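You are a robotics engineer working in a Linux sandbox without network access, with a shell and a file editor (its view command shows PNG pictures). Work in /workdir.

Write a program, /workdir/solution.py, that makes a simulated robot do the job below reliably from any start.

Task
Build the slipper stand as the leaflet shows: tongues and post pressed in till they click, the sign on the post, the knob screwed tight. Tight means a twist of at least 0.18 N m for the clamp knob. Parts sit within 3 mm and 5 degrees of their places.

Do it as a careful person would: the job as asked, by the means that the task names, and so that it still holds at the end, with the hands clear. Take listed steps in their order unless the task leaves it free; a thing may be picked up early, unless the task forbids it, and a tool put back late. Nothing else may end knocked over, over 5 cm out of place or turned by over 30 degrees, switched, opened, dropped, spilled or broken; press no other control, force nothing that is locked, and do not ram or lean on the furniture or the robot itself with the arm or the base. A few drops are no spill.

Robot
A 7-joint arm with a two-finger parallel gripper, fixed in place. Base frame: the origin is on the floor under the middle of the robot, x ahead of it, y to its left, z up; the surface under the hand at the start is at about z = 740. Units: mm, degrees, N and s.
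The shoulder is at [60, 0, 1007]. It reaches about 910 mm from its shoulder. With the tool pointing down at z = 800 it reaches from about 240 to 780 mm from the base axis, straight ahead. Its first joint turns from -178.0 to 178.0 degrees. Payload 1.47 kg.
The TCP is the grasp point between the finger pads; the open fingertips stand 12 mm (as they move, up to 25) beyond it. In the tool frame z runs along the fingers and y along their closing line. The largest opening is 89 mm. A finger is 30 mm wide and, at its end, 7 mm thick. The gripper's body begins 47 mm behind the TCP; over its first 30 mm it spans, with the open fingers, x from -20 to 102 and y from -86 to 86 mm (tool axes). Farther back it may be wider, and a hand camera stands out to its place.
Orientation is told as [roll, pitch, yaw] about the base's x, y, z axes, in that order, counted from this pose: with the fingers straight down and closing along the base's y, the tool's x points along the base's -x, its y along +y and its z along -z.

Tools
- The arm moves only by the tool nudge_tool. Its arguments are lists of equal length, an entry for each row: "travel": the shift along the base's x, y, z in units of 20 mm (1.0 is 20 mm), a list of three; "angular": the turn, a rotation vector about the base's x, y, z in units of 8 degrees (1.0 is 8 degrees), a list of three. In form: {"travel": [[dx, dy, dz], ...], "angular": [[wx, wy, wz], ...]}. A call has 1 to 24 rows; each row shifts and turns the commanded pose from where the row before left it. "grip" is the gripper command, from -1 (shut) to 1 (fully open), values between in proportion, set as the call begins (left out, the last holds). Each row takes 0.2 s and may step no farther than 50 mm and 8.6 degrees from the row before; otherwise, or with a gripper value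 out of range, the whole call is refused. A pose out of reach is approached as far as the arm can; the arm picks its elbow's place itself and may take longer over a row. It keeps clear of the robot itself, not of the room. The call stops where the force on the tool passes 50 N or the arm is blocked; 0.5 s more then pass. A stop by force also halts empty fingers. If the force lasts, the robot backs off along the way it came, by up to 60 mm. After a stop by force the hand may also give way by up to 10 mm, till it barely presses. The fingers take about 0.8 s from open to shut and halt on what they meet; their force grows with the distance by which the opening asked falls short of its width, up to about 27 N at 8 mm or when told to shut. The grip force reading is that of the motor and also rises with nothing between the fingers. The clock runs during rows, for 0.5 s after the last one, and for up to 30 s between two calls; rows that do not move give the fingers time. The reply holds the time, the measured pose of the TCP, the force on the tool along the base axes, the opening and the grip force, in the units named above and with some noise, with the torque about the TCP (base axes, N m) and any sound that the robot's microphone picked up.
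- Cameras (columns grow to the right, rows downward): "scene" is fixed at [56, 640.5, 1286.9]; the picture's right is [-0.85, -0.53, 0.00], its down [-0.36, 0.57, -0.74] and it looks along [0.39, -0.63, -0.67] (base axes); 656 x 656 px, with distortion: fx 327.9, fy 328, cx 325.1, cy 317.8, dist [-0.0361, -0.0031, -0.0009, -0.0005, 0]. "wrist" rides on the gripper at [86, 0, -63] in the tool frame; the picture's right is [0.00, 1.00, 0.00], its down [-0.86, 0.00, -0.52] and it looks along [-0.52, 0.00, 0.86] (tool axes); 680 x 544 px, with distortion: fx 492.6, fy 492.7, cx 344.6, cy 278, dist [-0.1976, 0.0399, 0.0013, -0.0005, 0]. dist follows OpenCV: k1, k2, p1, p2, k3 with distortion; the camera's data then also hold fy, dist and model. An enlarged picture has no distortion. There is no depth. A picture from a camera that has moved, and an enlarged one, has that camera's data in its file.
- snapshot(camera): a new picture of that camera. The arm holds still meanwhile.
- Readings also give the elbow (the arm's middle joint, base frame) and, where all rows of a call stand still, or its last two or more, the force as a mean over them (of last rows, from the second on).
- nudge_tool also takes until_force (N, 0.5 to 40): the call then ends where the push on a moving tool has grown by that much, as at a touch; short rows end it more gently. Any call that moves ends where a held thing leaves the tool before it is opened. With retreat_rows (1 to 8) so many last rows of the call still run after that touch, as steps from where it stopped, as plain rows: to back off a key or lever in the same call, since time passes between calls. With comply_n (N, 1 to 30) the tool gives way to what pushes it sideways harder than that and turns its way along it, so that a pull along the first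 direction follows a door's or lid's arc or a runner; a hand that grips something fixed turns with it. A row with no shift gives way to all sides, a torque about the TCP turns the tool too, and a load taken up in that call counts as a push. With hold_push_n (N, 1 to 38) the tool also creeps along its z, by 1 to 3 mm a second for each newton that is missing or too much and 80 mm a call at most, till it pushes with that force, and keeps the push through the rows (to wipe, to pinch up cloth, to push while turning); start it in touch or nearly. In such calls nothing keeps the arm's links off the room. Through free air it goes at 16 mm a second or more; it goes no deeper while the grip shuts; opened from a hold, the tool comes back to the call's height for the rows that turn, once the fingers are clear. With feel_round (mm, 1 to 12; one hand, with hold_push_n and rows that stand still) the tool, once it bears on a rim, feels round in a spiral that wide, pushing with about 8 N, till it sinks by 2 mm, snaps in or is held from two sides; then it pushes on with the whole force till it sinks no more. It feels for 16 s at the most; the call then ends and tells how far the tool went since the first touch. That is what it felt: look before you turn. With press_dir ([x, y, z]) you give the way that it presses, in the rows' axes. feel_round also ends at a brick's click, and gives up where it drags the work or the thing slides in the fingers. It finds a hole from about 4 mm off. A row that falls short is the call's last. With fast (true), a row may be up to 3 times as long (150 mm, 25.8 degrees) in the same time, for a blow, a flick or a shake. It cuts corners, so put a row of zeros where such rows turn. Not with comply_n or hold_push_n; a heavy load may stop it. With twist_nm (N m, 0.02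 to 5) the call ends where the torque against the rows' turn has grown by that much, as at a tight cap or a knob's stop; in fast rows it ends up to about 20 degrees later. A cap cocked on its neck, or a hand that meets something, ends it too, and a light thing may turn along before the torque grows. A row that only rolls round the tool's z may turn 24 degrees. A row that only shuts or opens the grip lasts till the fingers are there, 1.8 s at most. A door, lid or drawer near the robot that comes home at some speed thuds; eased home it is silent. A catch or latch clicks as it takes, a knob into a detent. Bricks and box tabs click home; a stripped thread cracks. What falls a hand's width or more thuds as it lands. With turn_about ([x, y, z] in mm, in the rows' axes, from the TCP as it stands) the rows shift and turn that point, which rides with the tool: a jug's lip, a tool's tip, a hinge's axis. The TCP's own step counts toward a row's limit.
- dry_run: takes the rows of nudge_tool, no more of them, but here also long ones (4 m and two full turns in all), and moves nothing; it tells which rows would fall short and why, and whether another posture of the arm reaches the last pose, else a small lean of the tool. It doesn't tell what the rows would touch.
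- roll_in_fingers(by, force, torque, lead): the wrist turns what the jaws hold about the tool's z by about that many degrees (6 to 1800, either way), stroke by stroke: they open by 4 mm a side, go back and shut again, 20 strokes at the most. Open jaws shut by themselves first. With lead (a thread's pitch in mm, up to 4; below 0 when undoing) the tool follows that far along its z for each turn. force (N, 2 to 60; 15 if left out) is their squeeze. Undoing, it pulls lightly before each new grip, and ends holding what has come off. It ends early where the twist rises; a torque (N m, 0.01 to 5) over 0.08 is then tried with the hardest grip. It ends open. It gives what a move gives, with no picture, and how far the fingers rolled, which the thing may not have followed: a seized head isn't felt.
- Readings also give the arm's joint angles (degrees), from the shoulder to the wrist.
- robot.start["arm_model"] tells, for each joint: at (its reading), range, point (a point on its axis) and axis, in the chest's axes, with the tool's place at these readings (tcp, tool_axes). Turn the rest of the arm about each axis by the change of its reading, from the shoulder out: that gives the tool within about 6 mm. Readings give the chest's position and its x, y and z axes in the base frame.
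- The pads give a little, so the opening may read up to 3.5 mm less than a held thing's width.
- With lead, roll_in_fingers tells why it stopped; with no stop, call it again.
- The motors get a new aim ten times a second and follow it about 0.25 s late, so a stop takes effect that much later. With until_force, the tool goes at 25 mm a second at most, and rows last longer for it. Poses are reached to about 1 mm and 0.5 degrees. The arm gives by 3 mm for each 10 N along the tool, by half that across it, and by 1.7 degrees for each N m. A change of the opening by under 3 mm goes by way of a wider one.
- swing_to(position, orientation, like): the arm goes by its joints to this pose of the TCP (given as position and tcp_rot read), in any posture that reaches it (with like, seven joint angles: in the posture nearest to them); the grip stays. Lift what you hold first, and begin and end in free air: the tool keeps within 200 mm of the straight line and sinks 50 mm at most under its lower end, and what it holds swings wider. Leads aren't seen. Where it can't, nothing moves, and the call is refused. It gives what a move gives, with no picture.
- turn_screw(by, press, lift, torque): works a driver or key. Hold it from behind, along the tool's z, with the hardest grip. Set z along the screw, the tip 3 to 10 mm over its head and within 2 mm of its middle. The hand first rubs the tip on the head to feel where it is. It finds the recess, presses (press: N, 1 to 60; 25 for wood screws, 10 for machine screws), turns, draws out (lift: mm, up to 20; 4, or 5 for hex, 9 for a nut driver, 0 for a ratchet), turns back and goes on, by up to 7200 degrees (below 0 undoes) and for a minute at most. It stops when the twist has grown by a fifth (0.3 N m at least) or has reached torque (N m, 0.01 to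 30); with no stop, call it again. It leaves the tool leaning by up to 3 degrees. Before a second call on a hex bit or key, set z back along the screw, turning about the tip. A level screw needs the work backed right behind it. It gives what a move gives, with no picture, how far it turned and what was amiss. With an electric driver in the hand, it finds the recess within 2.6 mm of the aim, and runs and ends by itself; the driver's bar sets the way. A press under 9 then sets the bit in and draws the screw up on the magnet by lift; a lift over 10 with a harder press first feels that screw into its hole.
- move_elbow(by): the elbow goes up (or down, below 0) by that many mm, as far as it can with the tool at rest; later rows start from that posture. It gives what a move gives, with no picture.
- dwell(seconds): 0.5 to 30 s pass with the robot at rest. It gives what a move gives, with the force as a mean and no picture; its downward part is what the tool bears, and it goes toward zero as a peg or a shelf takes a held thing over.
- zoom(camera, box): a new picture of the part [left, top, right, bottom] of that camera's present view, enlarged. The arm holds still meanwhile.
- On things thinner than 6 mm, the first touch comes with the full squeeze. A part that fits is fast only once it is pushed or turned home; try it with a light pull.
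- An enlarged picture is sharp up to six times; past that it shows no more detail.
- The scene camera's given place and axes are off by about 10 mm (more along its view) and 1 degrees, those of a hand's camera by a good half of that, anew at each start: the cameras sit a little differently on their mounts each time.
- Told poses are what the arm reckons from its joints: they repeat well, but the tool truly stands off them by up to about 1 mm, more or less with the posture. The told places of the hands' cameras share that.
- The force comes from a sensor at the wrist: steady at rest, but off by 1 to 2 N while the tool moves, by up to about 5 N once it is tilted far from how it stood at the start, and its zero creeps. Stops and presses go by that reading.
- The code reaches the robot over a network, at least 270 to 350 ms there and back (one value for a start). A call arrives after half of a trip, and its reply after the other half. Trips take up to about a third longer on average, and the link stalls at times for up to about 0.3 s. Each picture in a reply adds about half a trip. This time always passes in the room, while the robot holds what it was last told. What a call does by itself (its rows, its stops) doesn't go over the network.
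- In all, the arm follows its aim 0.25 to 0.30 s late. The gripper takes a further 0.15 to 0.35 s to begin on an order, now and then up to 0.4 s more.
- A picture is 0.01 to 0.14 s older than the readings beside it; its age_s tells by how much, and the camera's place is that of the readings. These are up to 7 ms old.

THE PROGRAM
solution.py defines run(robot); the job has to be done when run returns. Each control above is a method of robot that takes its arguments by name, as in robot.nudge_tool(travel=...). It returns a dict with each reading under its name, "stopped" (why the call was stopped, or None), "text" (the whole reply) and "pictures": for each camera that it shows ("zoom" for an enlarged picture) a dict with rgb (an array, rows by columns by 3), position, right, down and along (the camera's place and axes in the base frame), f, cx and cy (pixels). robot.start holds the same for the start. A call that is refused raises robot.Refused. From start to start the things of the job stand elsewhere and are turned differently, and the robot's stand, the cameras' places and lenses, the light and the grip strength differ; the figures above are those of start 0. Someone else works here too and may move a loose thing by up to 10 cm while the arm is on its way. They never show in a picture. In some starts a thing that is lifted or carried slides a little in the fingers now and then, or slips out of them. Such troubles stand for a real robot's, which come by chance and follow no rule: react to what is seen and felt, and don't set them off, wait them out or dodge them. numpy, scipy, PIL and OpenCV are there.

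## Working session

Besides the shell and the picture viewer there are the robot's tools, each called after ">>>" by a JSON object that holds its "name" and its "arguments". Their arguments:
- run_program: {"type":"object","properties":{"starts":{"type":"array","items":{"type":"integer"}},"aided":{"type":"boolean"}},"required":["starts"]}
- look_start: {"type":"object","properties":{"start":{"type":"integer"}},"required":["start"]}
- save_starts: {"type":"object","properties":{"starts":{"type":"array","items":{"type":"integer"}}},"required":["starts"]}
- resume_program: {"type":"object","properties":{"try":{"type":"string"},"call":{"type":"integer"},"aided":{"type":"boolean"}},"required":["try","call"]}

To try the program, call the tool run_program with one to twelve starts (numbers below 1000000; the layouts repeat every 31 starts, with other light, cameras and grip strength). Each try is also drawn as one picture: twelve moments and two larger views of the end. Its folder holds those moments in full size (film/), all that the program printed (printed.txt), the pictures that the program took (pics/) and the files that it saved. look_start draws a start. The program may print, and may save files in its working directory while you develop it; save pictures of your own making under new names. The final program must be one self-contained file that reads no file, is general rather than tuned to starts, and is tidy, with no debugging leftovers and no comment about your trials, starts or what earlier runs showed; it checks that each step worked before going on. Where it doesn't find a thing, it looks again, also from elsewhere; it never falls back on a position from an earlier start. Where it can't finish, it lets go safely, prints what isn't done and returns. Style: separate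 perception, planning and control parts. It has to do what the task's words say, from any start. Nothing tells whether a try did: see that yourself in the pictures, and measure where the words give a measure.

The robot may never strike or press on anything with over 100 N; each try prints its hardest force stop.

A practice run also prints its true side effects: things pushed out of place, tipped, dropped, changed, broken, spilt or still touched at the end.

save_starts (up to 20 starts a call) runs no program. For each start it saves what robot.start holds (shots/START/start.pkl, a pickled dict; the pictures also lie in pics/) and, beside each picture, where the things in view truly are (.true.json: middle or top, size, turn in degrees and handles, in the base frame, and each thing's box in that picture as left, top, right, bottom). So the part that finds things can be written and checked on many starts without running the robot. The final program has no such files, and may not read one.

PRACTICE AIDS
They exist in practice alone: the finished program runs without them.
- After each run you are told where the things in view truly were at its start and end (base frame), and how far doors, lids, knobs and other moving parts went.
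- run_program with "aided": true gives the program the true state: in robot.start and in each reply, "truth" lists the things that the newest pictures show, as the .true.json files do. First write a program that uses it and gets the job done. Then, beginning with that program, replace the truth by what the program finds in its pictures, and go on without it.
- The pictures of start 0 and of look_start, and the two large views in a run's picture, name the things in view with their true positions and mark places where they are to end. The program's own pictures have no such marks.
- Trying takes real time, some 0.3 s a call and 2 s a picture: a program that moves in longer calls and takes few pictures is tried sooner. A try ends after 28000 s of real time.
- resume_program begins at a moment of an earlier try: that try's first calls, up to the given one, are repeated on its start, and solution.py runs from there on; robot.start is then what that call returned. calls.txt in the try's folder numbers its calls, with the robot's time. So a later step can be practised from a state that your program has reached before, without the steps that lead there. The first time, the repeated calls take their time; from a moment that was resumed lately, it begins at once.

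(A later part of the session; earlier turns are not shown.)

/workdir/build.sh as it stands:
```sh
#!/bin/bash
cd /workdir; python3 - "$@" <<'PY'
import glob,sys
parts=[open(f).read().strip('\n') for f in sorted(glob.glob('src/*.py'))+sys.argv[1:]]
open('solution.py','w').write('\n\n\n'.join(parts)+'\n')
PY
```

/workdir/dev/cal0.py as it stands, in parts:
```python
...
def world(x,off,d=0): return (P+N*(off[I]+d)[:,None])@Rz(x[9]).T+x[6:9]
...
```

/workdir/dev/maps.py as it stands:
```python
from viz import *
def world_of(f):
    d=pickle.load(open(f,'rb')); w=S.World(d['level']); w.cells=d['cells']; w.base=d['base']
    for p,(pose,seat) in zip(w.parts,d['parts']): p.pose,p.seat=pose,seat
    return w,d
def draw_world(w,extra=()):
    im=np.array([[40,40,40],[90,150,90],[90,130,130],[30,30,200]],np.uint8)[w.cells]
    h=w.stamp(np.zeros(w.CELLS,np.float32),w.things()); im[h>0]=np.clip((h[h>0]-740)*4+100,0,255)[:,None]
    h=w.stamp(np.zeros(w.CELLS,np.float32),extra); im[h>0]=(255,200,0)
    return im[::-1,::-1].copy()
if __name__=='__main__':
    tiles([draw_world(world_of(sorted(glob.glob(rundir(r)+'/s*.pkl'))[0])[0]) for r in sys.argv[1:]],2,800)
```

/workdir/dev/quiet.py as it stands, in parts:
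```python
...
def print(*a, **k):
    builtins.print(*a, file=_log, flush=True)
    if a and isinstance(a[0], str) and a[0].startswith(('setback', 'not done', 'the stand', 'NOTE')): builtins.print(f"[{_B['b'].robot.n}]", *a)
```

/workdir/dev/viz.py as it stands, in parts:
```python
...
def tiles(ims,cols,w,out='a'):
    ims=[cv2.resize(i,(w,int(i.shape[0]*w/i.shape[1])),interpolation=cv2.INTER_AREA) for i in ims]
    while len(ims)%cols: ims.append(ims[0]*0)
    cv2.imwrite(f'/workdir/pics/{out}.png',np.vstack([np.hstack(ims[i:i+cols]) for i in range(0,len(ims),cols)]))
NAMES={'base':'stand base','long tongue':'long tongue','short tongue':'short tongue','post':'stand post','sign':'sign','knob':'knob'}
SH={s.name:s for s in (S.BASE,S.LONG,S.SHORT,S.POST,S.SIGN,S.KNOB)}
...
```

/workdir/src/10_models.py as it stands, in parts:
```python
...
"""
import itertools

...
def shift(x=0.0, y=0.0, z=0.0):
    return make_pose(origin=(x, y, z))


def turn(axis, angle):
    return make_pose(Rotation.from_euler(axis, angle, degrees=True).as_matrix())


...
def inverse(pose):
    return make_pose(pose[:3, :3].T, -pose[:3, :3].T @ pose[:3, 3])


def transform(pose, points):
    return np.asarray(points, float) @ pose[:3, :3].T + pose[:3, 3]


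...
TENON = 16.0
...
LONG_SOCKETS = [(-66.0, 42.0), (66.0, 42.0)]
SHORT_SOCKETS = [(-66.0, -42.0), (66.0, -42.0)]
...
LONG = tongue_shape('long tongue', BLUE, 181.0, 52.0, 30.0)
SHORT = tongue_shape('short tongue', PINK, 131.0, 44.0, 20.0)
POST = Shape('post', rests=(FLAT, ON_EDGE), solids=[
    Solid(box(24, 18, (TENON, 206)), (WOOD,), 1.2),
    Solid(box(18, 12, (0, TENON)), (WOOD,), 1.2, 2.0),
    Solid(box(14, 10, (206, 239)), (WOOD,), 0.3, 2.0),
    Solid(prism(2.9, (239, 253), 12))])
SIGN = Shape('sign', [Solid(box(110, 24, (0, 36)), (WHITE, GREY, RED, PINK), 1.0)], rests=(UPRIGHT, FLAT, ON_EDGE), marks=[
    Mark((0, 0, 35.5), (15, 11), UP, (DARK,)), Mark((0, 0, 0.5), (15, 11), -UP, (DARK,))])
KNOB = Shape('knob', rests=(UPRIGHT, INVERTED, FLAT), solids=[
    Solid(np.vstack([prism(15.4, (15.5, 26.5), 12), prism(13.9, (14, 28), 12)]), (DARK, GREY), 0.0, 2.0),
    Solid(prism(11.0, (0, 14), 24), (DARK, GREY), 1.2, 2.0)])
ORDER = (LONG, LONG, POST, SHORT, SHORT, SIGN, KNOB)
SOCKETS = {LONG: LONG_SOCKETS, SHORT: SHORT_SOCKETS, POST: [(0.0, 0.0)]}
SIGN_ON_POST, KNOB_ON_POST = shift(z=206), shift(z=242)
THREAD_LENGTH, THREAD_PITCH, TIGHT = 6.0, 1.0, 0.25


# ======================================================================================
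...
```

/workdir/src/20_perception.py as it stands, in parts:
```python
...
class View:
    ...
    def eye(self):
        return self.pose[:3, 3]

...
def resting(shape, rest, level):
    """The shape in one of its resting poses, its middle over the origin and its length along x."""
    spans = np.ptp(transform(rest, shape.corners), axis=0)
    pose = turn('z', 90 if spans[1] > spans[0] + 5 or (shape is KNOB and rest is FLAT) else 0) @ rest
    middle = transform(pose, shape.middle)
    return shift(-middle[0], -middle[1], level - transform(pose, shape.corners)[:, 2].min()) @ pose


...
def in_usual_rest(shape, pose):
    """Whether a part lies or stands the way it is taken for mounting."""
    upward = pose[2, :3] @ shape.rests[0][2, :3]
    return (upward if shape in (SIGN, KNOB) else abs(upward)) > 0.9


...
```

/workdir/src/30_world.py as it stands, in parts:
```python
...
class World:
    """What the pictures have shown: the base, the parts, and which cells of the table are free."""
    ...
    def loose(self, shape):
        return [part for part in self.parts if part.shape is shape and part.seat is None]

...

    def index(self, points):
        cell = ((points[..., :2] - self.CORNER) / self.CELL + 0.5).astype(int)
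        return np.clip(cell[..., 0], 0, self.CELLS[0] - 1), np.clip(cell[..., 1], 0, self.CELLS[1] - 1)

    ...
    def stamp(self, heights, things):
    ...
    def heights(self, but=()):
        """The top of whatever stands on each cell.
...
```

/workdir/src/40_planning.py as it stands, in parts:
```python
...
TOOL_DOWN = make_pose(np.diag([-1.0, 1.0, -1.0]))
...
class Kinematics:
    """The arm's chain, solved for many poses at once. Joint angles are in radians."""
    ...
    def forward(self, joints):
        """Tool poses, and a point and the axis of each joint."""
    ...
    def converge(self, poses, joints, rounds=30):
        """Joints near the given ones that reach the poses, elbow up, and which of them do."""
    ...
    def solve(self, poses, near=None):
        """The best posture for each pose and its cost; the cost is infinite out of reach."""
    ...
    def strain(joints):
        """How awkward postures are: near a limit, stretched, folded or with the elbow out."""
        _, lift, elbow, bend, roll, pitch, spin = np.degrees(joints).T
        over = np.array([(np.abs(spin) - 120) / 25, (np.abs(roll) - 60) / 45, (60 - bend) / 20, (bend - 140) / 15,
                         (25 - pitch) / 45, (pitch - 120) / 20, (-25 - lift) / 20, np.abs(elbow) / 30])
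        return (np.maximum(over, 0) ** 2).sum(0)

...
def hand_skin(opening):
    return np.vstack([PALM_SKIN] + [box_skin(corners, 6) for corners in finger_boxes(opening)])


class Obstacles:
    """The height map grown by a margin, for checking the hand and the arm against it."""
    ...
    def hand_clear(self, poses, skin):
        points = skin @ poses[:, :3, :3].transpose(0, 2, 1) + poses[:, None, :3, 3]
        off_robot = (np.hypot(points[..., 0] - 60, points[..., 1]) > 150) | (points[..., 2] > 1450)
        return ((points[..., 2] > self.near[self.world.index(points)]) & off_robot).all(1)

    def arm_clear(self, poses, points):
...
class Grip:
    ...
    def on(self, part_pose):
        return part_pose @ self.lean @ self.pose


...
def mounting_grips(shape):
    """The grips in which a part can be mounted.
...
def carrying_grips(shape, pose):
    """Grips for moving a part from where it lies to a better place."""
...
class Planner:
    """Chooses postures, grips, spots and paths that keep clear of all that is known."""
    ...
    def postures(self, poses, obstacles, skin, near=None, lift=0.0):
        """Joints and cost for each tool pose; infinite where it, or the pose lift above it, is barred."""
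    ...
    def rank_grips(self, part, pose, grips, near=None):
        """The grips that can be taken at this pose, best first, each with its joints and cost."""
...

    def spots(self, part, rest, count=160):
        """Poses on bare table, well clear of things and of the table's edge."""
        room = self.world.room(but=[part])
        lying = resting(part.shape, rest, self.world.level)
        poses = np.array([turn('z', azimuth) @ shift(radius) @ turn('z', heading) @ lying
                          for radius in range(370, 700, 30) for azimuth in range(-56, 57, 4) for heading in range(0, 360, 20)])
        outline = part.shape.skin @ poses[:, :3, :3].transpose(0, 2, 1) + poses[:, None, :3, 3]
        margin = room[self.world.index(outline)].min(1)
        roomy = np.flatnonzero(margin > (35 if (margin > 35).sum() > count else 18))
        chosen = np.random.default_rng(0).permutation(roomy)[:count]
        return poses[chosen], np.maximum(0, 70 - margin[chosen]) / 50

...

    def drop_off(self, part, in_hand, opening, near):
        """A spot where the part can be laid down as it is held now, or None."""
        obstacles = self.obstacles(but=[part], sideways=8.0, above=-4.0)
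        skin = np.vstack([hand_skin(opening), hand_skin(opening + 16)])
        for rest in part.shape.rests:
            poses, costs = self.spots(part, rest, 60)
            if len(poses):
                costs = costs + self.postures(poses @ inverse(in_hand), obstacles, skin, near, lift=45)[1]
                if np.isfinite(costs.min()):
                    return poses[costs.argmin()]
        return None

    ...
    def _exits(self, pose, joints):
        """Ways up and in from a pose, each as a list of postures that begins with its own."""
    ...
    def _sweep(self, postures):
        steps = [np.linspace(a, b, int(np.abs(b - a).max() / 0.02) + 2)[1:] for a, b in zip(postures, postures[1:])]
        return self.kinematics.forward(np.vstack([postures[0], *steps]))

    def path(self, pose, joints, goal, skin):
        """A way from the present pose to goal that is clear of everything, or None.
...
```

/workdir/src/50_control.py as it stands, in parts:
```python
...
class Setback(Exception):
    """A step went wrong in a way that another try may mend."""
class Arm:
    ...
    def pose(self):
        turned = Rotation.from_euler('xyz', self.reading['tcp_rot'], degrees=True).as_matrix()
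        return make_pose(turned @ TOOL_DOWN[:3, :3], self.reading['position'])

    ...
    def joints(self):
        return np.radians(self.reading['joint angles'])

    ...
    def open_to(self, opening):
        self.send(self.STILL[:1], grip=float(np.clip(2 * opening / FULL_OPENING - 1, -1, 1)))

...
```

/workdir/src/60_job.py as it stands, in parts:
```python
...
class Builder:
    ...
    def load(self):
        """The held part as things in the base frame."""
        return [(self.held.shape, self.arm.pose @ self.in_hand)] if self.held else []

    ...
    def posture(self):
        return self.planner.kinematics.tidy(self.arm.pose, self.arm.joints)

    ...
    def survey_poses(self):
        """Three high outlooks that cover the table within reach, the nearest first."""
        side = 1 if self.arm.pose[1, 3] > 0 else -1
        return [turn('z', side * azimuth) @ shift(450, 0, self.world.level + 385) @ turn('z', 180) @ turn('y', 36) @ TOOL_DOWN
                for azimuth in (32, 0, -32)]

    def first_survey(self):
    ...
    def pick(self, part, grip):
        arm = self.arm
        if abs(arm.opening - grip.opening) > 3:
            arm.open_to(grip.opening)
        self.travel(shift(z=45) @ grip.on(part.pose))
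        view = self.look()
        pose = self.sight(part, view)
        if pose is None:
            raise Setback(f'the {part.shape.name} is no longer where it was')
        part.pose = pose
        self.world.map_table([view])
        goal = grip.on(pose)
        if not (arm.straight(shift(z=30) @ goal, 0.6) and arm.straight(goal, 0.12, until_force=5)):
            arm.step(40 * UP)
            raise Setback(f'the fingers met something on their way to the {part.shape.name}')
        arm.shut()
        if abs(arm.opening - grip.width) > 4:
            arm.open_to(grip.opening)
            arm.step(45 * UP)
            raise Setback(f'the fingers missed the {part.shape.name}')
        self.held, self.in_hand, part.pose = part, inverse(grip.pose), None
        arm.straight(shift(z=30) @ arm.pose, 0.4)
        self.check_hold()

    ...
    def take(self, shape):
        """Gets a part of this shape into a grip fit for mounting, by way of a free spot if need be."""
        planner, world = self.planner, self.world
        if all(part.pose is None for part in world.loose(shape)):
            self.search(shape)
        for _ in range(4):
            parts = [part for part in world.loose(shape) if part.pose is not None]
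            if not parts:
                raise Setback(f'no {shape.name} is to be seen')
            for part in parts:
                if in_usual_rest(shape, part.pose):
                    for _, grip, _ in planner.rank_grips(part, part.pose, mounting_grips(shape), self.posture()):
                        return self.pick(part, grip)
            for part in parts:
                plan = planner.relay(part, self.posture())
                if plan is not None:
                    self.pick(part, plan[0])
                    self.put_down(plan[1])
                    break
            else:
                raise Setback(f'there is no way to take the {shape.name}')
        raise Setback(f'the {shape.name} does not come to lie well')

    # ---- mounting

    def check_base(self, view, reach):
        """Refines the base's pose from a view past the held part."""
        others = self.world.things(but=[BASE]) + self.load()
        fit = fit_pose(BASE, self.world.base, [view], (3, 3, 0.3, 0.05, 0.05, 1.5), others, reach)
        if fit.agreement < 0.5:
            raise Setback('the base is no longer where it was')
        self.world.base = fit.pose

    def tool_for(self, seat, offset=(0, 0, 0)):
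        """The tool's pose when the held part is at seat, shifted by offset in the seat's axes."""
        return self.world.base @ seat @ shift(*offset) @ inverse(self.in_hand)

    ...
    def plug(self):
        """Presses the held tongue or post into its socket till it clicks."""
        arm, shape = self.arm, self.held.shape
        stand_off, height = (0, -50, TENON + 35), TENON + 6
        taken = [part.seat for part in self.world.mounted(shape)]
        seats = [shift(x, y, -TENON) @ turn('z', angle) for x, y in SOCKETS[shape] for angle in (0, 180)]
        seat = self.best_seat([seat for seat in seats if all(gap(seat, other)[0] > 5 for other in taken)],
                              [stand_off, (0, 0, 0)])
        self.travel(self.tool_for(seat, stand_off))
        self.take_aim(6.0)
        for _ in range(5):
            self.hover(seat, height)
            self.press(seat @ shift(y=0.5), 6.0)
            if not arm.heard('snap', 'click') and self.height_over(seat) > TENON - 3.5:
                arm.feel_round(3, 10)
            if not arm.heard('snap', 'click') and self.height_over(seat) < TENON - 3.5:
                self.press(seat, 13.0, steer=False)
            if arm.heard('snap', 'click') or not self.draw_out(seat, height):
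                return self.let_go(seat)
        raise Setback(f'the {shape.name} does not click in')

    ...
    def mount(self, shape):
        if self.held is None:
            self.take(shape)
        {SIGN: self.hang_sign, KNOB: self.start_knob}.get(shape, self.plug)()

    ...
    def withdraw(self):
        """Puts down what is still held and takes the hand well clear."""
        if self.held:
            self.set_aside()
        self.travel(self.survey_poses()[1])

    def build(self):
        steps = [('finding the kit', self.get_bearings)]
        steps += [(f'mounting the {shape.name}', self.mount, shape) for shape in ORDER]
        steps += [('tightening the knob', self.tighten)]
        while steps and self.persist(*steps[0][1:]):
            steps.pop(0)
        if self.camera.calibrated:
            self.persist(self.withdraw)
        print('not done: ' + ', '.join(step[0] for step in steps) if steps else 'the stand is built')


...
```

View /workdir/pics/a.png

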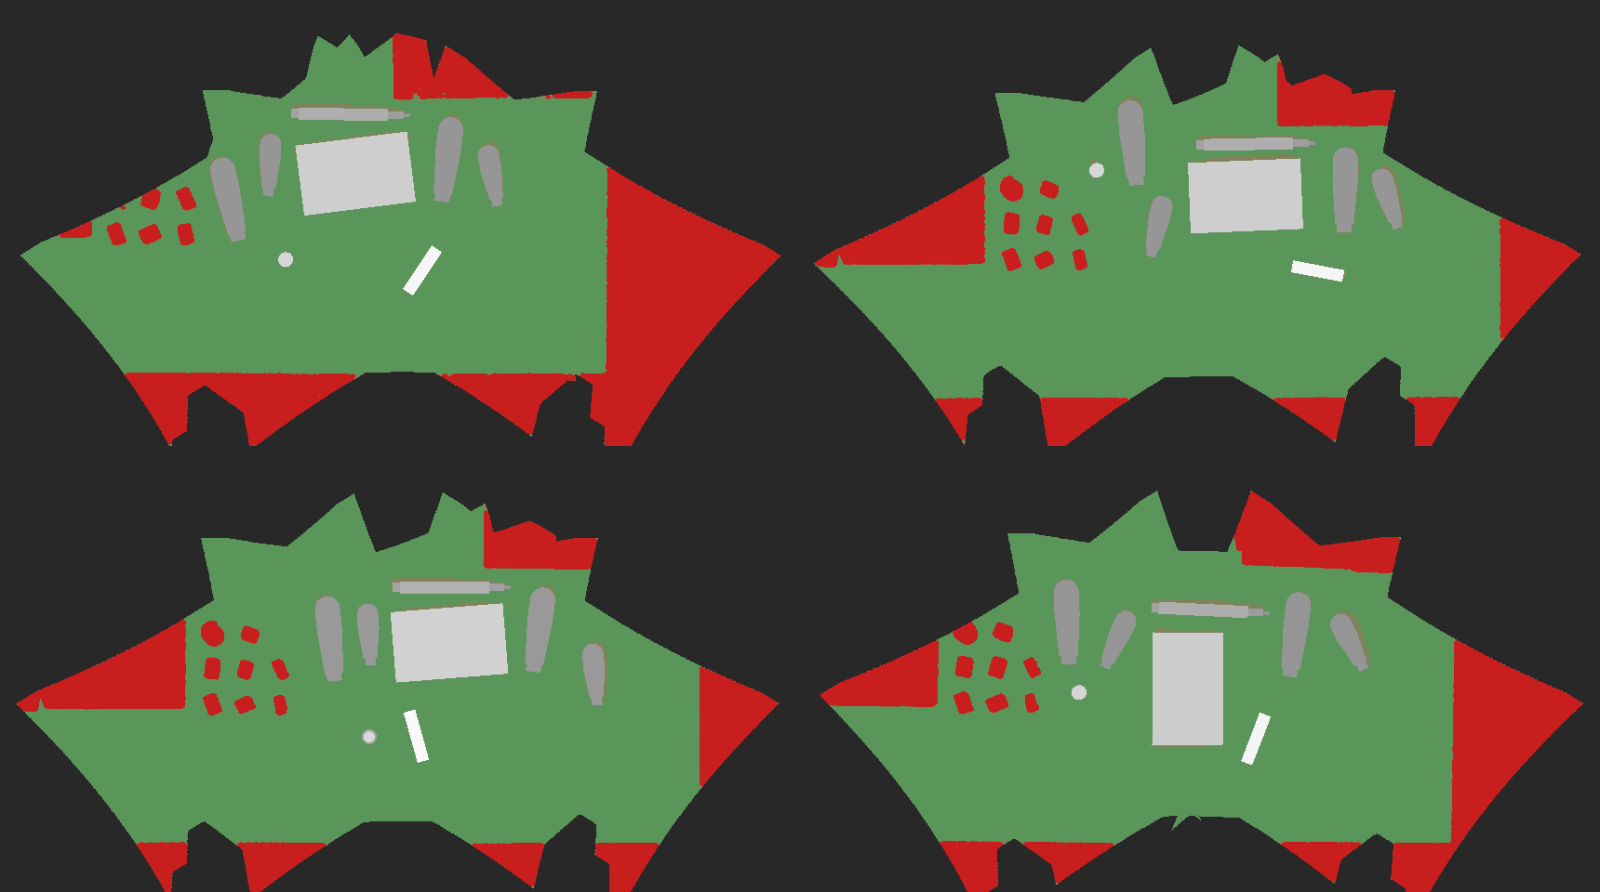

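```bash
cd /workdir; cat > dev/t_plan.py <<'EOF'
from maps import *
import time
def truth(k):
    out={}
    for f in glob.glob(f'/workdir/shots/{k}/pics/*.true.json'):
        for t in json.load(open(f))['things']: out[(t['name'],tuple(t['centre']))]=t
    return list(out.values())
def pose_of(t,sh):
    R=S.turn('z',t['yaw'])@(S.FLAT if t['tilt']>45 else np.eye(4))
    return S.shift(*t['centre'])@R@S.shift(*-sh.middle)
def synth(k):
    w=S.World(740.); T=truth(k); w.cells[:]=w.UNSEEN
    X,Y=np.indices(w.CELLS)*w.CELL+w.CORNER[:,None,None]
    ys=[t['centre'][1] for t in T if 'tongue' in t['name']]; lf=[t for t in T if 'leaflet' in t['name']]
    ymin=lf[0]['centre'][1]-255 if lf else min(ys)-200
    w.cells[(X>255)&(X<1020)&(Y>ymin)&(Y<750)]=w.FREE
    for t in T:
        sh=next((SH[n] for n,m in NAMES.items() if m in t['name']),None)
        if sh is S.BASE: w.base=pose_of(t,sh)
        elif sh: next(p for p in w.parts if p.shape is sh and p.pose is None).pose=pose_of(t,sh)
        elif 'leaflet' in t['name']: w.cells[(X>t['centre'][0]-98)&(abs(Y-t['centre'][1])<205)]=w.TAKEN
        else: w.cells[(abs(X-t['centre'][0])<max(t['size'][:2])/2)&(abs(Y-t['centre'][1])<max(t['size'][:2])/2)]=w.TAKEN
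    tl=[t['centre'] for t in T if 'nine' in t['name']]
    if tl: w.cells[(X>tl[0][0]-25)&(X<tl[0][0]+190)&(Y>tl[0][1]-25)]=w.TAKEN
    return w,pickle.load(open(f'/workdir/shots/{k}/start.pkl','rb')),bool(lf),bool(tl)
class FakeArm:
    def __init__(s,b,start): s.joints=np.radians(start['joint angles']); s.pose=b.planner.kinematics.forward(s.joints)[0][0]; s.opening=88.
class Dry(S.Builder):
    def __init__(s,w,start):
        s.world=w; s.planner=S.Planner(S.Kinematics(start),w); s.arm=FakeArm(s,start); s.held=None; s.log=[]; s.spots=[]
    def travel(s,goal):
        p=s.planner.path(s.arm.pose,s.arm.joints,goal,s.skin())
        if p is None: raise S.Setback('no path')
        s.arm.pose=goal; s.arm.joints=s.planner.kinematics.converge(goal[None],[p[1][1]])[0][0]
    def pick(s,part,grip):
        s.arm.opening=grip.opening; s.travel(S.shift(z=45)@grip.on(part.pose)); s.was=S.transform(part.pose,part.shape.middle)
        s.arm.pose=S.shift(z=30)@grip.on(part.pose); s.held,s.in_hand,part.pose=part,S.inverse(grip.pose),None; s.arm.opening=grip.width; s.grip=grip
    def put_down(s,spot):
        s.travel(S.shift(z=35)@spot@S.inverse(s.in_hand)); s.held.pose=spot; s.spots.append((s.held.shape,spot))
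        s.log.append(f'{s.held.shape.name[0]}>{np.linalg.norm(S.transform(spot,s.held.shape.middle)-s.was):.0f}'+(f'(c{s.grip.cost:.1f},o{s.grip.opening-s.grip.width:.0f})' if s.grip.cost>1 or s.grip.opening-s.grip.width<20 else '')); s.held=None
    def search(s,shape): pass
    def inspect(s,part): pass
    def take_aim(s,reach): pass
    def check_seat(s,*a): pass
    def hover(s,seat,h):
        s.arm.pose=s.tool_for(seat); j,ok=s.planner.kinematics.converge(s.arm.pose[None],[s.arm.joints]); s.arm.joints=j[0]
        s.log.append(f'{s.held.shape.name[0].upper()}{s.planner.kinematics.strain(j)[0]:.1f}'+('' if ok[0] else '!!'))
        s.held.seat=seat; s.held=None; s.arm.opening+=18; s.arm.pose=s.arm.pose@S.shift(z=-55); raise StopIteration
def sim(k):
    w,start,lf,tl=synth(k); b=Dry(w,start); t=time.time(); w0=draw_world(w)
    if any(p.pose is None for p in w.parts): b.log.append('MISSING')
    try:
        b.arm.pose=b.survey_poses()[1]; b.arm.joints=b.planner.kinematics.solve([b.arm.pose])[0][0]
        b.lay_out()
        for sh in S.ORDER:
            try: b.mount(sh)
            except StopIteration: pass
    except S.Setback as e: b.log.append('FAIL '+str(e))
    h=w.stamp(np.zeros(w.CELLS,np.float32),b.spots)[::-1,::-1]; w0[h>0]=w0[h>0]//2+np.array([127,100,0],np.uint8); cv2.putText(w0,str(k),(10,40),0,1.4,(0,255,255),3)
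    return f'{k} '+' '.join(b.log)+f' {time.time()-t:.0f}s',w0
if __name__=='__main__':
    from multiprocessing import Pool
    ks=[int(a) for a in sys.argv[1:]] or range(31)
    with Pool(2) as P: R=P.map(sim,ks,1)
    print('\n'.join(r[0] for r in R)); tiles([r[1][:,100:760] for r in R],6 if len(R)>12 else 3,270 if len(R)>12 else 500)
EOF
python3 - <<'EOF'
p='/workdir/src/40_planning.py'; s=open(p).read()
a=s.index('    def spots(self'); b=s.index('    def drop_off')
s=s[:a]+'''    def spots(self, part, rest, origin, count=200):
        """Poses on bare table, with costs: roomy ones near origin and the base are the cheapest."""
        room = self.world.room(but=[part])
        lying = resting(part.shape, rest, self.world.level)
        places = np.array([turn('z', azimuth) @ shift(radius) for radius in range(370, 700, 30) for azimuth in range(-56, 57, 4)])
        detour = sum(np.linalg.norm(places[:, :2, 3] - end[:2], axis=1) for end in (origin, self.world.base[:3, 3])) / 250
        spots = []
        for heading in range(0, 360, 20):
            poses = places @ turn('z', heading) @ lying
            outline = part.shape.skin @ poses[:, :3, :3].transpose(0, 2, 1) + poses[:, None, :3, 3]
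            margin = room[self.world.index(outline)].min(1)
            cost = detour + np.maximum(0, 55 - margin) / 25 + 2 * (np.abs(places[:, 0, 3] - 520) / 200) ** 2
            best = [i for i in np.argsort(cost) if margin[i] > 18][:count // 9:2]
            spots += [(poses[i], cost[i]) for i in best]
        return np.array([pose for pose, _ in spots]), np.array([cost for _, cost in spots])

    def relay(self, part, near):
        """A grip on the lying part and a spot from which it can then be taken for mounting."""
        shape = part.shape
        picks = self.rank_grips(part, part.pose, carrying_grips(shape, part.pose), near)[:12]
        poses, costs = self.spots(part, shape.rests[0], transform(part.pose, shape.middle))
        if not picks or not len(poses):
            return None
        obstacles = self.obstacles(but=[part], sideways=8.0)
        final = mounting_grips(shape)[0]
        skin = np.vstack([hand_skin(final.width), hand_skin(final.width + 26)])
        costs = costs + self.postures(poses @ final.pose, obstacles, skin, lift=60)[1]
        order = [i for i in np.argsort(costs)[:30] if np.isfinite(costs[i])]
        best = (np.inf, None)
        for cost, grip, joints in picks if order else ():
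            if cost + costs[order[0]] < best[0]:
                skin = np.vstack([hand_skin(grip.width), hand_skin(grip.width + 16)])
                total = cost + costs[order] + self.postures(poses[order] @ grip.pose, obstacles, skin, joints, lift=45)[1]
                if total.min() < best[0]:
                    best = (total.min(), (grip, poses[order[total.argmin()]]))
        return best[1]

'''+s[b:]
s=s.replace("poses, costs = self.spots(part, rest, 60)","poses, costs = self.spots(part, rest, self.kinematics.forward(near)[0][0, :3, 3], 100)")
open(p,'w').write(s)
p='/workdir/src/60_job.py'; s=open(p).read()
s=s.replace('''    # ---- mounting
''','''    def lay_out(self):
        """Moves the post clear of the base while no tongue is in the way yet."""
        (post,) = self.world.loose(POST)
        plan = None if post.pose is None else self.planner.relay(post, self.posture())
        if plan is not None:
            self.pick(post, plan[0])
            self.put_down(plan[1])

    # ---- mounting
''')
s=s.replace("steps = [('finding the kit', self.get_bearings)]","steps = [('finding the kit', self.get_bearings), ('laying out the post', self.lay_out)]")
open(p,'w').write(s)
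EOF
./build.sh; cd dev; time OMP_NUM_THREADS=1 python3 t_plan.py
```

```text
0 p>272(c1.5,o26) l>245 L0.4 FAIL there is no way to take the long tongue 3s
1 p>460(c0.1,o9) l>342 L0.3 l>109 L1.0 FAIL no path 5s
2 p>277 l>80 L0.3 l>516 L0.9 FAIL no path 6s
3 p>419(c1.0,o16) l>310(c1.3,o26) L0.3 l>118 L0.9 FAIL no path 5s
4 p>380 FAIL no path 3s
5 p>483 l>170(c0.0,o16) L0.0 l>78 L0.0 FAIL no path 5s
6 p>251 l>128 L0.0 l>19 L0.0 FAIL no path 5s
7 p>272 l>33 L0.8 l>199 L0.8 FAIL no path 5s
8 p>251 l>101 L0.0 l>98 L0.0 FAIL no path 7s
9 p>255 FAIL no path 3s
10 p>466 l>98 L1.2 l>76 L1.8 FAIL no path 5s
11 p>407 l>126 L0.0 l>70 L0.0 FAIL no path 5s
12 p>152 FAIL no path 2s
13 p>288 l>240 L0.9 l>224 L2.1 FAIL no path 5s
14 p>518 l>141 L0.0 l>92 L0.0 FAIL no path 5s
15 p>112 l>42 L0.0 FAIL there is no way to take the long tongue 3s
16 p>39 l>234 L0.0 l>79 L0.0 FAIL no path 5s
17 p>14 l>87 L0.0 l>253 L0.0 FAIL no path 4s
18 p>511 l>104 L0.0 l>44 L0.0 FAIL no path 5s
19 p>67 l>92 L0.0 l>293 L0.0 FAIL no path 5s
20 p>102 l>36 L0.0 FAIL there is no way to take the long tongue 3s
21 p>445 l>84 L0.0 FAIL there is no way to take the long tongue 3s
22 p>78 l>157 L0.2 l>280 L1.2 FAIL no path 6s
23 p>468 l>84 L0.7 l>49 L3.6 FAIL no path 5s
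24 p>329(c1.3,o26) l>169 L0.0 FAIL there is no way to take the long tongue 4s
25 p>294(c0.1,o9) l>254 L0.1 FAIL there is no way to take the long tongue 5s
26 p>460 l>200 L0.8 l>175(c0.0,o9) L0.8 FAIL no path 6s
27 p>81 l>311 L0.0 l>56 L0.0 FAIL no path 4s
28 p>273 l>559 L0.0 l>61 L0.0 FAIL no path 6s
29 p>190 l>254 L0.0 l>89 L0.0 FAIL no path 6s
30 p>407 l>106 L0.0 FAIL there is no way to take the long tongue 4s
real	1m13.380s
user	2m21.154s
sys	0m0.938s
```

```bash
cd /workdir/dev; sed -i "s/if p is None: raise S.Setback('no path')/if p is None: raise S.Setback(f'no path held={s.held and s.held.shape.name} {s.arm.pose[:3,3].round()} {goal[:3,3].round()} {goal[:3,2].round(1)} cost={s.planner.kinematics.solve([goal],s.arm.joints)[1]}')/" t_plan.py;  OMP_NUM_THREADS=1 python3 t_plan.py 0 1 4 6 15 20
```

```text
0 p>272(c1.5,o26) l>245 L0.4 FAIL there is no way to take the long tongue 4s
1 p>460(c0.1,o9) l>342 L0.3 l>109 L1.0 FAIL no path held=None [621. -33. 919.] [565. 298. 815.] [ 0.   0.7 -0.7] cost=[1.04] 6s
4 p>380 FAIL no path held=None [462. 296. 801.] [776. 337. 813.] [ 0.5  0.1 -0.9] cost=[0.73] 3s
6 p>251 l>128 L0.0 l>19 L0.0 FAIL no path held=None [469. -74. 919.] [ 516. -190.  815.] [ 0.4  0.6 -0.7] cost=[1.25] 5s
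15 p>112 l>42 L0.0 FAIL there is no way to take the long tongue 3s
20 p>102 l>36 L0.0 FAIL there is no way to take the long tongue 3s
```

View /workdir/pics/a.png

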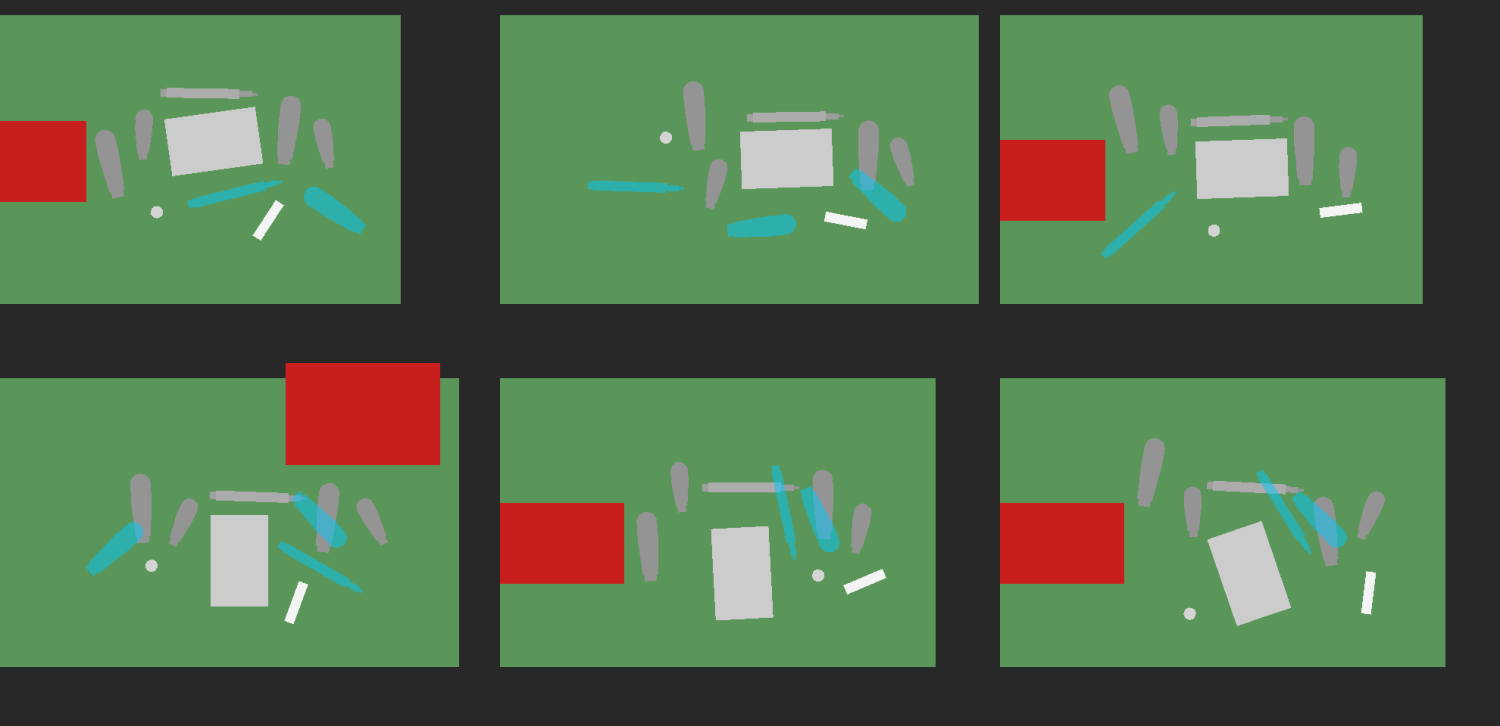

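```bash
cd /workdir/dev; cat > t_dbg.py <<'EOF'
from t_plan import *
old=S.Planner.path
def path(self,pose,joints,goal,skin):
    r=old(self,pose,joints,goal,skin)
    if r is None:
        (gj,),c=self.kinematics.solve([goal],joints); print(np.degrees(joints),np.degrees(gj))
        H=self.world.heights(); tight=S.Obstacles(self.world,H,0.,-2.); wide=S.Obstacles(self.world,H,8,8)
        for ways in (self._exits(pose,joints),self._exits(goal,gj)):
            out=[]
            for way in ways:
                P,pts,_=self._sweep(way); out.append(f'{int(tight.hand_clear(P,skin).all())}{int(tight.arm_clear(P,pts).all())}{int(wide.hand_clear(P[-1:],skin).all())}')
            print(out)
    return r
S.Planner.path=path
for k in sys.argv[1:]: print(sim(int(k))[0])
EOF
python3 t_dbg.py 6 1 4 9
```

```text
[-24.66   8.69   0.41 126.74  40.33  70.31  42.86] [ -41.29   26.22    0.75  116.34   54.51   63.17 -137.89]
['010', '011', '011', '011', '011', '011', '011', '011', '011', '011', '011', '011', '011', '011', '011', '011', '011', '011', '011']
['111', '111', '111', '111', '111', '111', '111', '111', '111', '111', '111', '111', '111', '111', '111', '111', '111', '111', '111']
6 p>251 l>128 L0.0 l>19 L0.0 FAIL no path held=None [469. -74. 919.] [ 516. -190.  815.] [ 0.4  0.6 -0.7] cost=[1.25] 5s
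[  4.37  19.33   0.83 118.52  94.52  -2.33  87.64] [  14.03   29.73    5.28  112.35   71.28   44.54 -126.49]
['010', '011', '011', '011', '011', '011', '011', '011', '011', '011']
['111', '111', '111', '111', '111', '111', '111', '111', '111', '111', '111', '111', '111', '111', '111', '111', '111', '111', '111']
1 p>460(c0.1,o9) l>342 L0.3 l>109 L1.0 FAIL no path held=None [621. -33. 919.] [565. 298. 815.] [ 0.   0.7 -0.7] cost=[1.04] 5s
[ 36.03  19.63   0.34 121.4   -0.19  38.97 -95.5 ] [28.16 58.56 -3.27 64.93 -9.19 27.66 21.22]
['111', '111', '111', '111', '111', '111', '111', '111', '111', '111', '111', '111', '111', '111', '111', '111', '111', '111', '111']
['111', '111', '000', '001', '111', '000', '001', '111', '000', '001', '111', '000', '001', '000', '001', '101', '001']
4 p>380 FAIL no path held=None [462. 296. 801.] [776. 337. 813.] [ 0.5  0.1 -0.9] cost=[0.73] 3s
[  5.23  18.05   0.02 123.8   -0.    38.16  81.24] [12.77 44.99  1.9  82.49 -0.9  37.56 -2.43]
['111', '111', '111', '111', '111', '111', '111', '111', '111', '111', '111', '111', '111', '111', '111', '111', '111', '111', '111']
['110', '110', '010', '011', '110', '010', '011', '110', '010', '011', '110', '010', '011', '110', '011', '011', '011', '011']
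9 p>255 FAIL no path held=None [547.  45. 801.] [738. 174. 812.] [ 0.2  0.1 -1. ] cost=[0.5] 2s
```

```bash
cd /workdir/dev; python3 - <<'EOF'
s=open('t_plan.py').read()
s=s.replace("""    if tl: w.cells[(X>tl[0][0]-25)&(X<tl[0][0]+190)&(Y>tl[0][1]-25)]=w.TAKEN
""","""    if tl:
        for i,j in ((0,0),(0,1),(0,2),(1,0),(1,1),(1,2),(2,1),(2,2)): w.cells[(abs(X-tl[0][0]-75*i)<24)&(abs(Y-tl[0][1]-75*j)<22)]=w.TAKEN
        w.cells[(X>tl[0][0]-10)&(Y>tl[0][1]+200)]=w.TAKEN
    if not lf:
        bx,by=w.base[:2,3]; far=max(S.transform(p.pose,p.shape.corners)[:,0].max() for p in w.parts if p.pose is not None and p.pose[1,3]<by+60)
        w.cells[(X>max(far+12,785))&(abs(Y-(by-285))<205)]=w.TAKEN
""")
open('t_plan.py','w').write(s)
s=open('t_dbg.py').read()
s=s.replace("        for ways in","        pts=S.transform(pose,skin); bad=pts[:,2]<=tight.near[self.world.index(pts)]; print(skin[bad][:3],pts[bad][:3],tight.near[self.world.index(pts)][bad][:3])\n        for ways in")
open('t_dbg.py','w').write(s)
EOF
python3 t_dbg.py 6
```

```text
[-24.66   8.69   0.41 126.74  40.33  70.31  42.86] [ -41.29   26.22    0.75  116.34   54.51   63.17 -137.89]
[] [] []
['010', '011', '011', '011', '011', '011', '011', '011', '011', '011', '011', '011', '011', '011', '011', '011', '011', '011', '011']
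['111', '111', '111', '111', '111', '111', '111', '111', '111', '111', '111', '111', '111', '111', '111', '111', '111', '111', '111']
6 p>251 l>128 L0.0 l>19 L0.0 FAIL no path held=None [469. -74. 919.] [ 516. -190.  815.] [ 0.4  0.6 -0.7] cost=[1.25] 5s
```

```bash
cd /workdir/dev; python3 - <<'EOF'
s=open('t_plan.py').read()
s=s.replace("s.arm.pose=s.arm.pose@S.shift(z=-55); raise","s.arm.pose=s.arm.pose@S.shift(z=-55); s.arm.joints=s.planner.kinematics.converge(s.arm.pose[None],[s.arm.joints])[0][0]; raise")
s=s.replace("s.arm.opening=grip.opening; s.travel","s.arm.opening=min(s.arm.opening,grip.opening); s.travel")
open('t_plan.py','w').write(s)
p='/workdir/src/60_job.py'; s=open(p).read()
a=s.index('    def lay_out'); b=s.index('    # ---- mounting')
s=s[:a]+'''    def lay_out(self):
        """Moves early those parts that the growing stand would put out of reach."""
        world = self.world
        for shape in (POST, SIGN, KNOB):
            (part,) = world.loose(shape)
            later = Planner(self.planner.kinematics, world.built_up_to(shape))
            if part.pose is None or later.taking(later.world.loose(shape)[0], self.posture()) is not None:
                continue
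            plan = self.planner.relay(part, self.posture(), later)
            if plan is not None:
                self.pick(part, plan[0])
                self.put_down(plan[1])

'''+s[b:]
a=s.index("            for part in parts:\n                if in_usual_rest"); b=s.index("        raise Setback(f'the {shape.name} does not come to lie well')")
s=s[:a]+'''            plans = [(part, planner.taking(part, self.posture())) for part in parts]
            plans = sorted([(part, *plan) for part, plan in plans if plan], key=lambda entry: entry[-1])
            if not plans:
                raise Setback(f'there is no way to take the {shape.name}')
            part, grip, spot, _ = plans[0]
            self.pick(part, grip)
            if spot is None:
                return
            self.put_down(spot)
'''+s[b:]
s=s.replace('''        if abs(arm.opening - grip.opening) > 3:
            arm.open_to(grip.opening)
        self.travel(shift(z=45) @ grip.on(part.pose))
''','''        if arm.opening > grip.opening + 3:
            arm.open_to(grip.opening)
        self.travel(shift(z=45) @ grip.on(part.pose))
        if arm.opening < grip.opening - 3:
            arm.open_to(grip.opening)
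''')
s=s.replace('''        """Three high outlooks that cover the table within reach, the nearest first."""
        side = 1 if self.arm.pose[1, 3] > 0 else -1
        return [turn('z', side * azimuth) @ shift(450, 0, self.world.level + 385) @ turn('z', 180) @ turn('y', 36) @ TOOL_DOWN
                for azimuth in (32, 0, -32)]
''','''        """High outlooks that cover the table within reach, beginning on the hand's side."""
        side = 1 if self.arm.pose[1, 3] > 0 else -1
        round_trip = [(450, 34), (630, 30), (630, 0), (630, -30), (450, -34), (450, 0)]
        return [turn('z', side * azimuth) @ shift(radius, 0, self.world.level + 385) @ turn('z', 180) @ turn('y', 36) @ TOOL_DOWN
                for radius, azimuth in round_trip]
''').replace("self.travel(self.survey_poses()[1])","self.travel(self.survey_poses()[-1])")
open(p,'w').write(s)

p='/workdir/src/30_world.py'; s=open(p).read()
s=s.replace('''    def index(self, points):''','''    def built_up_to(self, shape):
        """The world as it will be when this shape's turn has come."""
        later = copy.copy(self)
        later.parts = [copy.copy(part) for part in self.parts]
        for number, part in enumerate(later.parts[:ORDER.index(shape)]):
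            part.pose, part.seat = None, SEATS[number]
        return later

    def index(self, points):''')
open(p,'w').write(s)
p='/workdir/src/10_models.py'; s=open(p).read()
s=s.replace("import itertools","import copy\nimport itertools")
s=s.replace("SOCKETS = {LONG: LONG_SOCKETS, SHORT: SHORT_SOCKETS, POST: [(0.0, 0.0)]}\nSIGN_ON_POST, KNOB_ON_POST = shift(z=206), shift(z=242)\n",
"SIGN_ON_POST, KNOB_ON_POST = shift(z=206), shift(z=242)\nSEATS = [shift(x, y, -TENON) for x, y in (*LONG_SOCKETS, (0, 0), *SHORT_SOCKETS)]\nSEATS += [SEATS[2] @ SIGN_ON_POST, SEATS[2] @ KNOB_ON_POST]\n")
open(p,'w').write(s)
p='/workdir/src/60_job.py'; s=open(p).read()
s=s.replace("seats = [shift(x, y, -TENON) @ turn('z', angle) for x, y in SOCKETS[shape] for angle in (0, 180)]","seats = [seat @ turn('z', angle) for seat, owner in zip(SEATS, ORDER) if owner is shape for angle in (0, 180)]")
open(p,'w').write(s)

p='/workdir/src/40_planning.py'; s=open(p).read()
s=s.replace('''    def relay(self, part, near):
        """A grip on the lying part and a spot from which it can then be taken for mounting."""
        shape = part.shape
''','''    def taking(self, part, near):
        """How to take a part for mounting: a grip, the spot for regripping if it needs one, and a cost."""
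        if in_usual_rest(part.shape, part.pose):
            for cost, grip, _ in self.rank_grips(part, part.pose, mounting_grips(part.shape), near):
                return grip, None, cost - 10
        return self.relay(part, near)

    def relay(self, part, near, later=None):
        """A grip on the lying part, a spot from which it can then be taken for mounting, and a cost.

        With later, the planner of a later stage, the spot is out of the way and still good by then.
        """
        shape = part.shape
''')
s=s.replace('''        poses, costs = self.spots(part, shape.rests[0], transform(part.pose, shape.middle))
''','''        poses, costs = self.spots(part, shape.rests[0], transform(part.pose, shape.middle), 110 if later else 55)
''')
s=s.replace('''        costs = costs + self.postures(poses @ final.pose, obstacles, skin, lift=60)[1]
''','''        then = later.obstacles(but=later.world.loose(shape), sideways=8.0) if later else obstacles
        costs = costs + self.postures(poses @ final.pose, then, skin, lift=60)[1]
''')
s=s.replace("best = (total.min(), (grip, poses[order[total.argmin()]]))","best = (total.min(), (grip, poses[order[total.argmin()]], total.min()))")
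s=s.replace("def spots(self, part, rest, origin, count=200):","def spots(self, part, rest, origin, berth=55):").replace("np.maximum(0, 55 - margin) / 25","np.maximum(0, berth - margin) / 25").replace("[:count // 9:2]","[:22:2]")
s=s.replace("[0][0, :3, 3], 100)","[0][0, :3, 3])")
open(p,'w').write(s)
EOF
sed -i 's/b.survey_poses()\[1\]/b.survey_poses()[-1]/' t_plan.py; cd ..; ./build.sh; cd dev; time OMP_NUM_THREADS=1 python3 t_plan.py
```

```text
0 p>269(c1.5,o26) l>133 L0.3 l>168 L0.4 P1.0 s>99 S3.1 s>117 S2.4 FAIL no path held=sign [ 637.  113. 1060.] [ 726.  126. 1060.] [ 0.  0. -1.] cost=[inf] 11s
1 l>109 L0.3 l>245 L1.0 p>301(c0.0,o9) P0.9 s>71 S1.0 s>120 FAIL the place of the short tongue is out of reach 11s
2 l>80 L0.3 l>198 L0.9 p>261 P0.8 s>35 S0.8 s>71(c0.0,o16) FAIL the place of the short tongue is out of reach 11s
3 l>118 L0.3 l>229(c1.3,o26) L0.9 p>419(c0.6,o9) P0.9 s>92 S1.0 s>153 FAIL the place of the short tongue is out of reach 11s
4 l>239 L1.2 l>443(c0.3,o9) L1.2 p>380 FAIL the place of the post is out of reach 7s
5 l>78 L0.0 l>109(c0.0,o16) L0.0 P0.0 s>133 S0.0 s>64 S0.0 S0.0 k>200 K0.0 11s
6 l>105 L0.0 l>128 L0.0 P0.0 s>53 S0.0 s>50 S0.0 S0.0 K0.0 10s
7 l>33 L0.8 l>199 L0.8 p>272(c0.0,o16) P3.9 s>76 FAIL the place of the short tongue is out of reach 9s
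8 l>98 L0.0 l>143 L0.0 P0.8 s>74 S0.0 s>97 S2.4!! S0.0 K0.0 9s
9 l>134 L0.0 l>199 L0.0 p>172 P4.4 s>32 S1.2 s>97 FAIL the place of the short tongue is out of reach 11s
10 l>62 L1.2 l>76 L1.8 p>374 FAIL the place of the post is out of reach 8s
11 l>70 L0.0 l>190 L0.0 p>361 P0.0 s>67 S0.0 s>93(c0.0,o16) FAIL the place of the short tongue is out of reach 12s
12 l>183 L0.0 l>267 L0.0 FAIL no path held=post [714. -86. 800.] [393.  42. 930.] [ 0.6 -0.3 -0.7] cost=[6.74] 5s
13 l>224 L0.9 l>96 L2.1 p>306 P2.4 s>123 S7.4!! FAIL there is no way to take the short tongue 10s
14 l>100 L0.0 l>92 L0.0 p>424 P0.0 S0.0 s>23 S0.0 S0.0 K0.0 11s
15 l>84 L0.0 l>72 L0.0 P0.0 s>48 S0.0 s>134 S0.0 S0.0 K0.0 9s
16 l>79 L0.0 l>234 L0.0 P0.0 s>2 S0.0 s>42 S0.4 S0.0 K0.0 10s
17 l>87 L0.0 l>253 L0.0 P0.0 S0.0 s>68 S0.0 S0.0 K0.0 8s
18 l>77 L0.0 l>73 L0.0 p>372 P0.0 s>76 S0.0 s>141 S0.0 S0.0 K0.0 12s
19 l>92 L0.0 l>293 L0.0 p>48 P0.0 s>34 S0.0 s>165 S0.0 S0.0 K0.0 12s
20 l>45 L0.0 l>299 L0.0 P0.0 s>94 S0.0 s>114 S0.2 S0.0 K0.0 9s
21 l>84 L0.0 l>106 L0.0 p>313 P0.0 s>67 S0.0 s>66 S0.0 S0.0 K0.0 12s
22 l>157 L0.2 l>76 L1.2 P0.9 s>121 S0.5 s>83 S6.6!! S0.0 k>129 K0.0 12s
23 l>86 L0.7 l>49 L3.6 p>420 P1.9 s>18 S4.5!! s>63 FAIL the place of the short tongue is out of reach 12s
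24 l>169 L0.0 l>135 L0.0 p>282(c1.3,o26) P0.1 s>51 S0.0 s>100 s>0 s>0 s>0 FAIL the short tongue does not come to lie well 14s
25 l>186 L0.1 l>254 L0.4 p>294(c1.8,o9) P0.3 s>96 S0.4 s>187 S1.4 FAIL no path held=sign [ 600. -178. 1060.] [ 690. -176. 1060.] [ 0.  0. -1.] cost=[inf] 11s
26 l>80 L0.8 l>175(c0.0,o9) L0.9 p>367 P3.9 s>51 FAIL the place of the short tongue is out of reach 9s
27 l>77 L0.0 l>323 L0.0 p>73 P0.0 s>39 S0.0 s>110 S0.0 S0.0 K0.0 11s
28 l>61 L0.0 l>162 L0.0 p>290 P0.0 s>15 S0.0 s>30 S0.8 S0.0 k>293 K0.0 15s
29 l>104 L0.0 l>194 L0.0 P0.7 s>77 S0.0 s>109 s>53 S2.4!! S0.0 K0.0 10s
30 l>106 L0.0 l>195 L0.0 p>310 P0.0 s>73 S0.0 s>81 S0.0 s>148 S0.0 K0.0 13s
real	2m50.027s
user	5m24.807s
sys	0m1.239s
```

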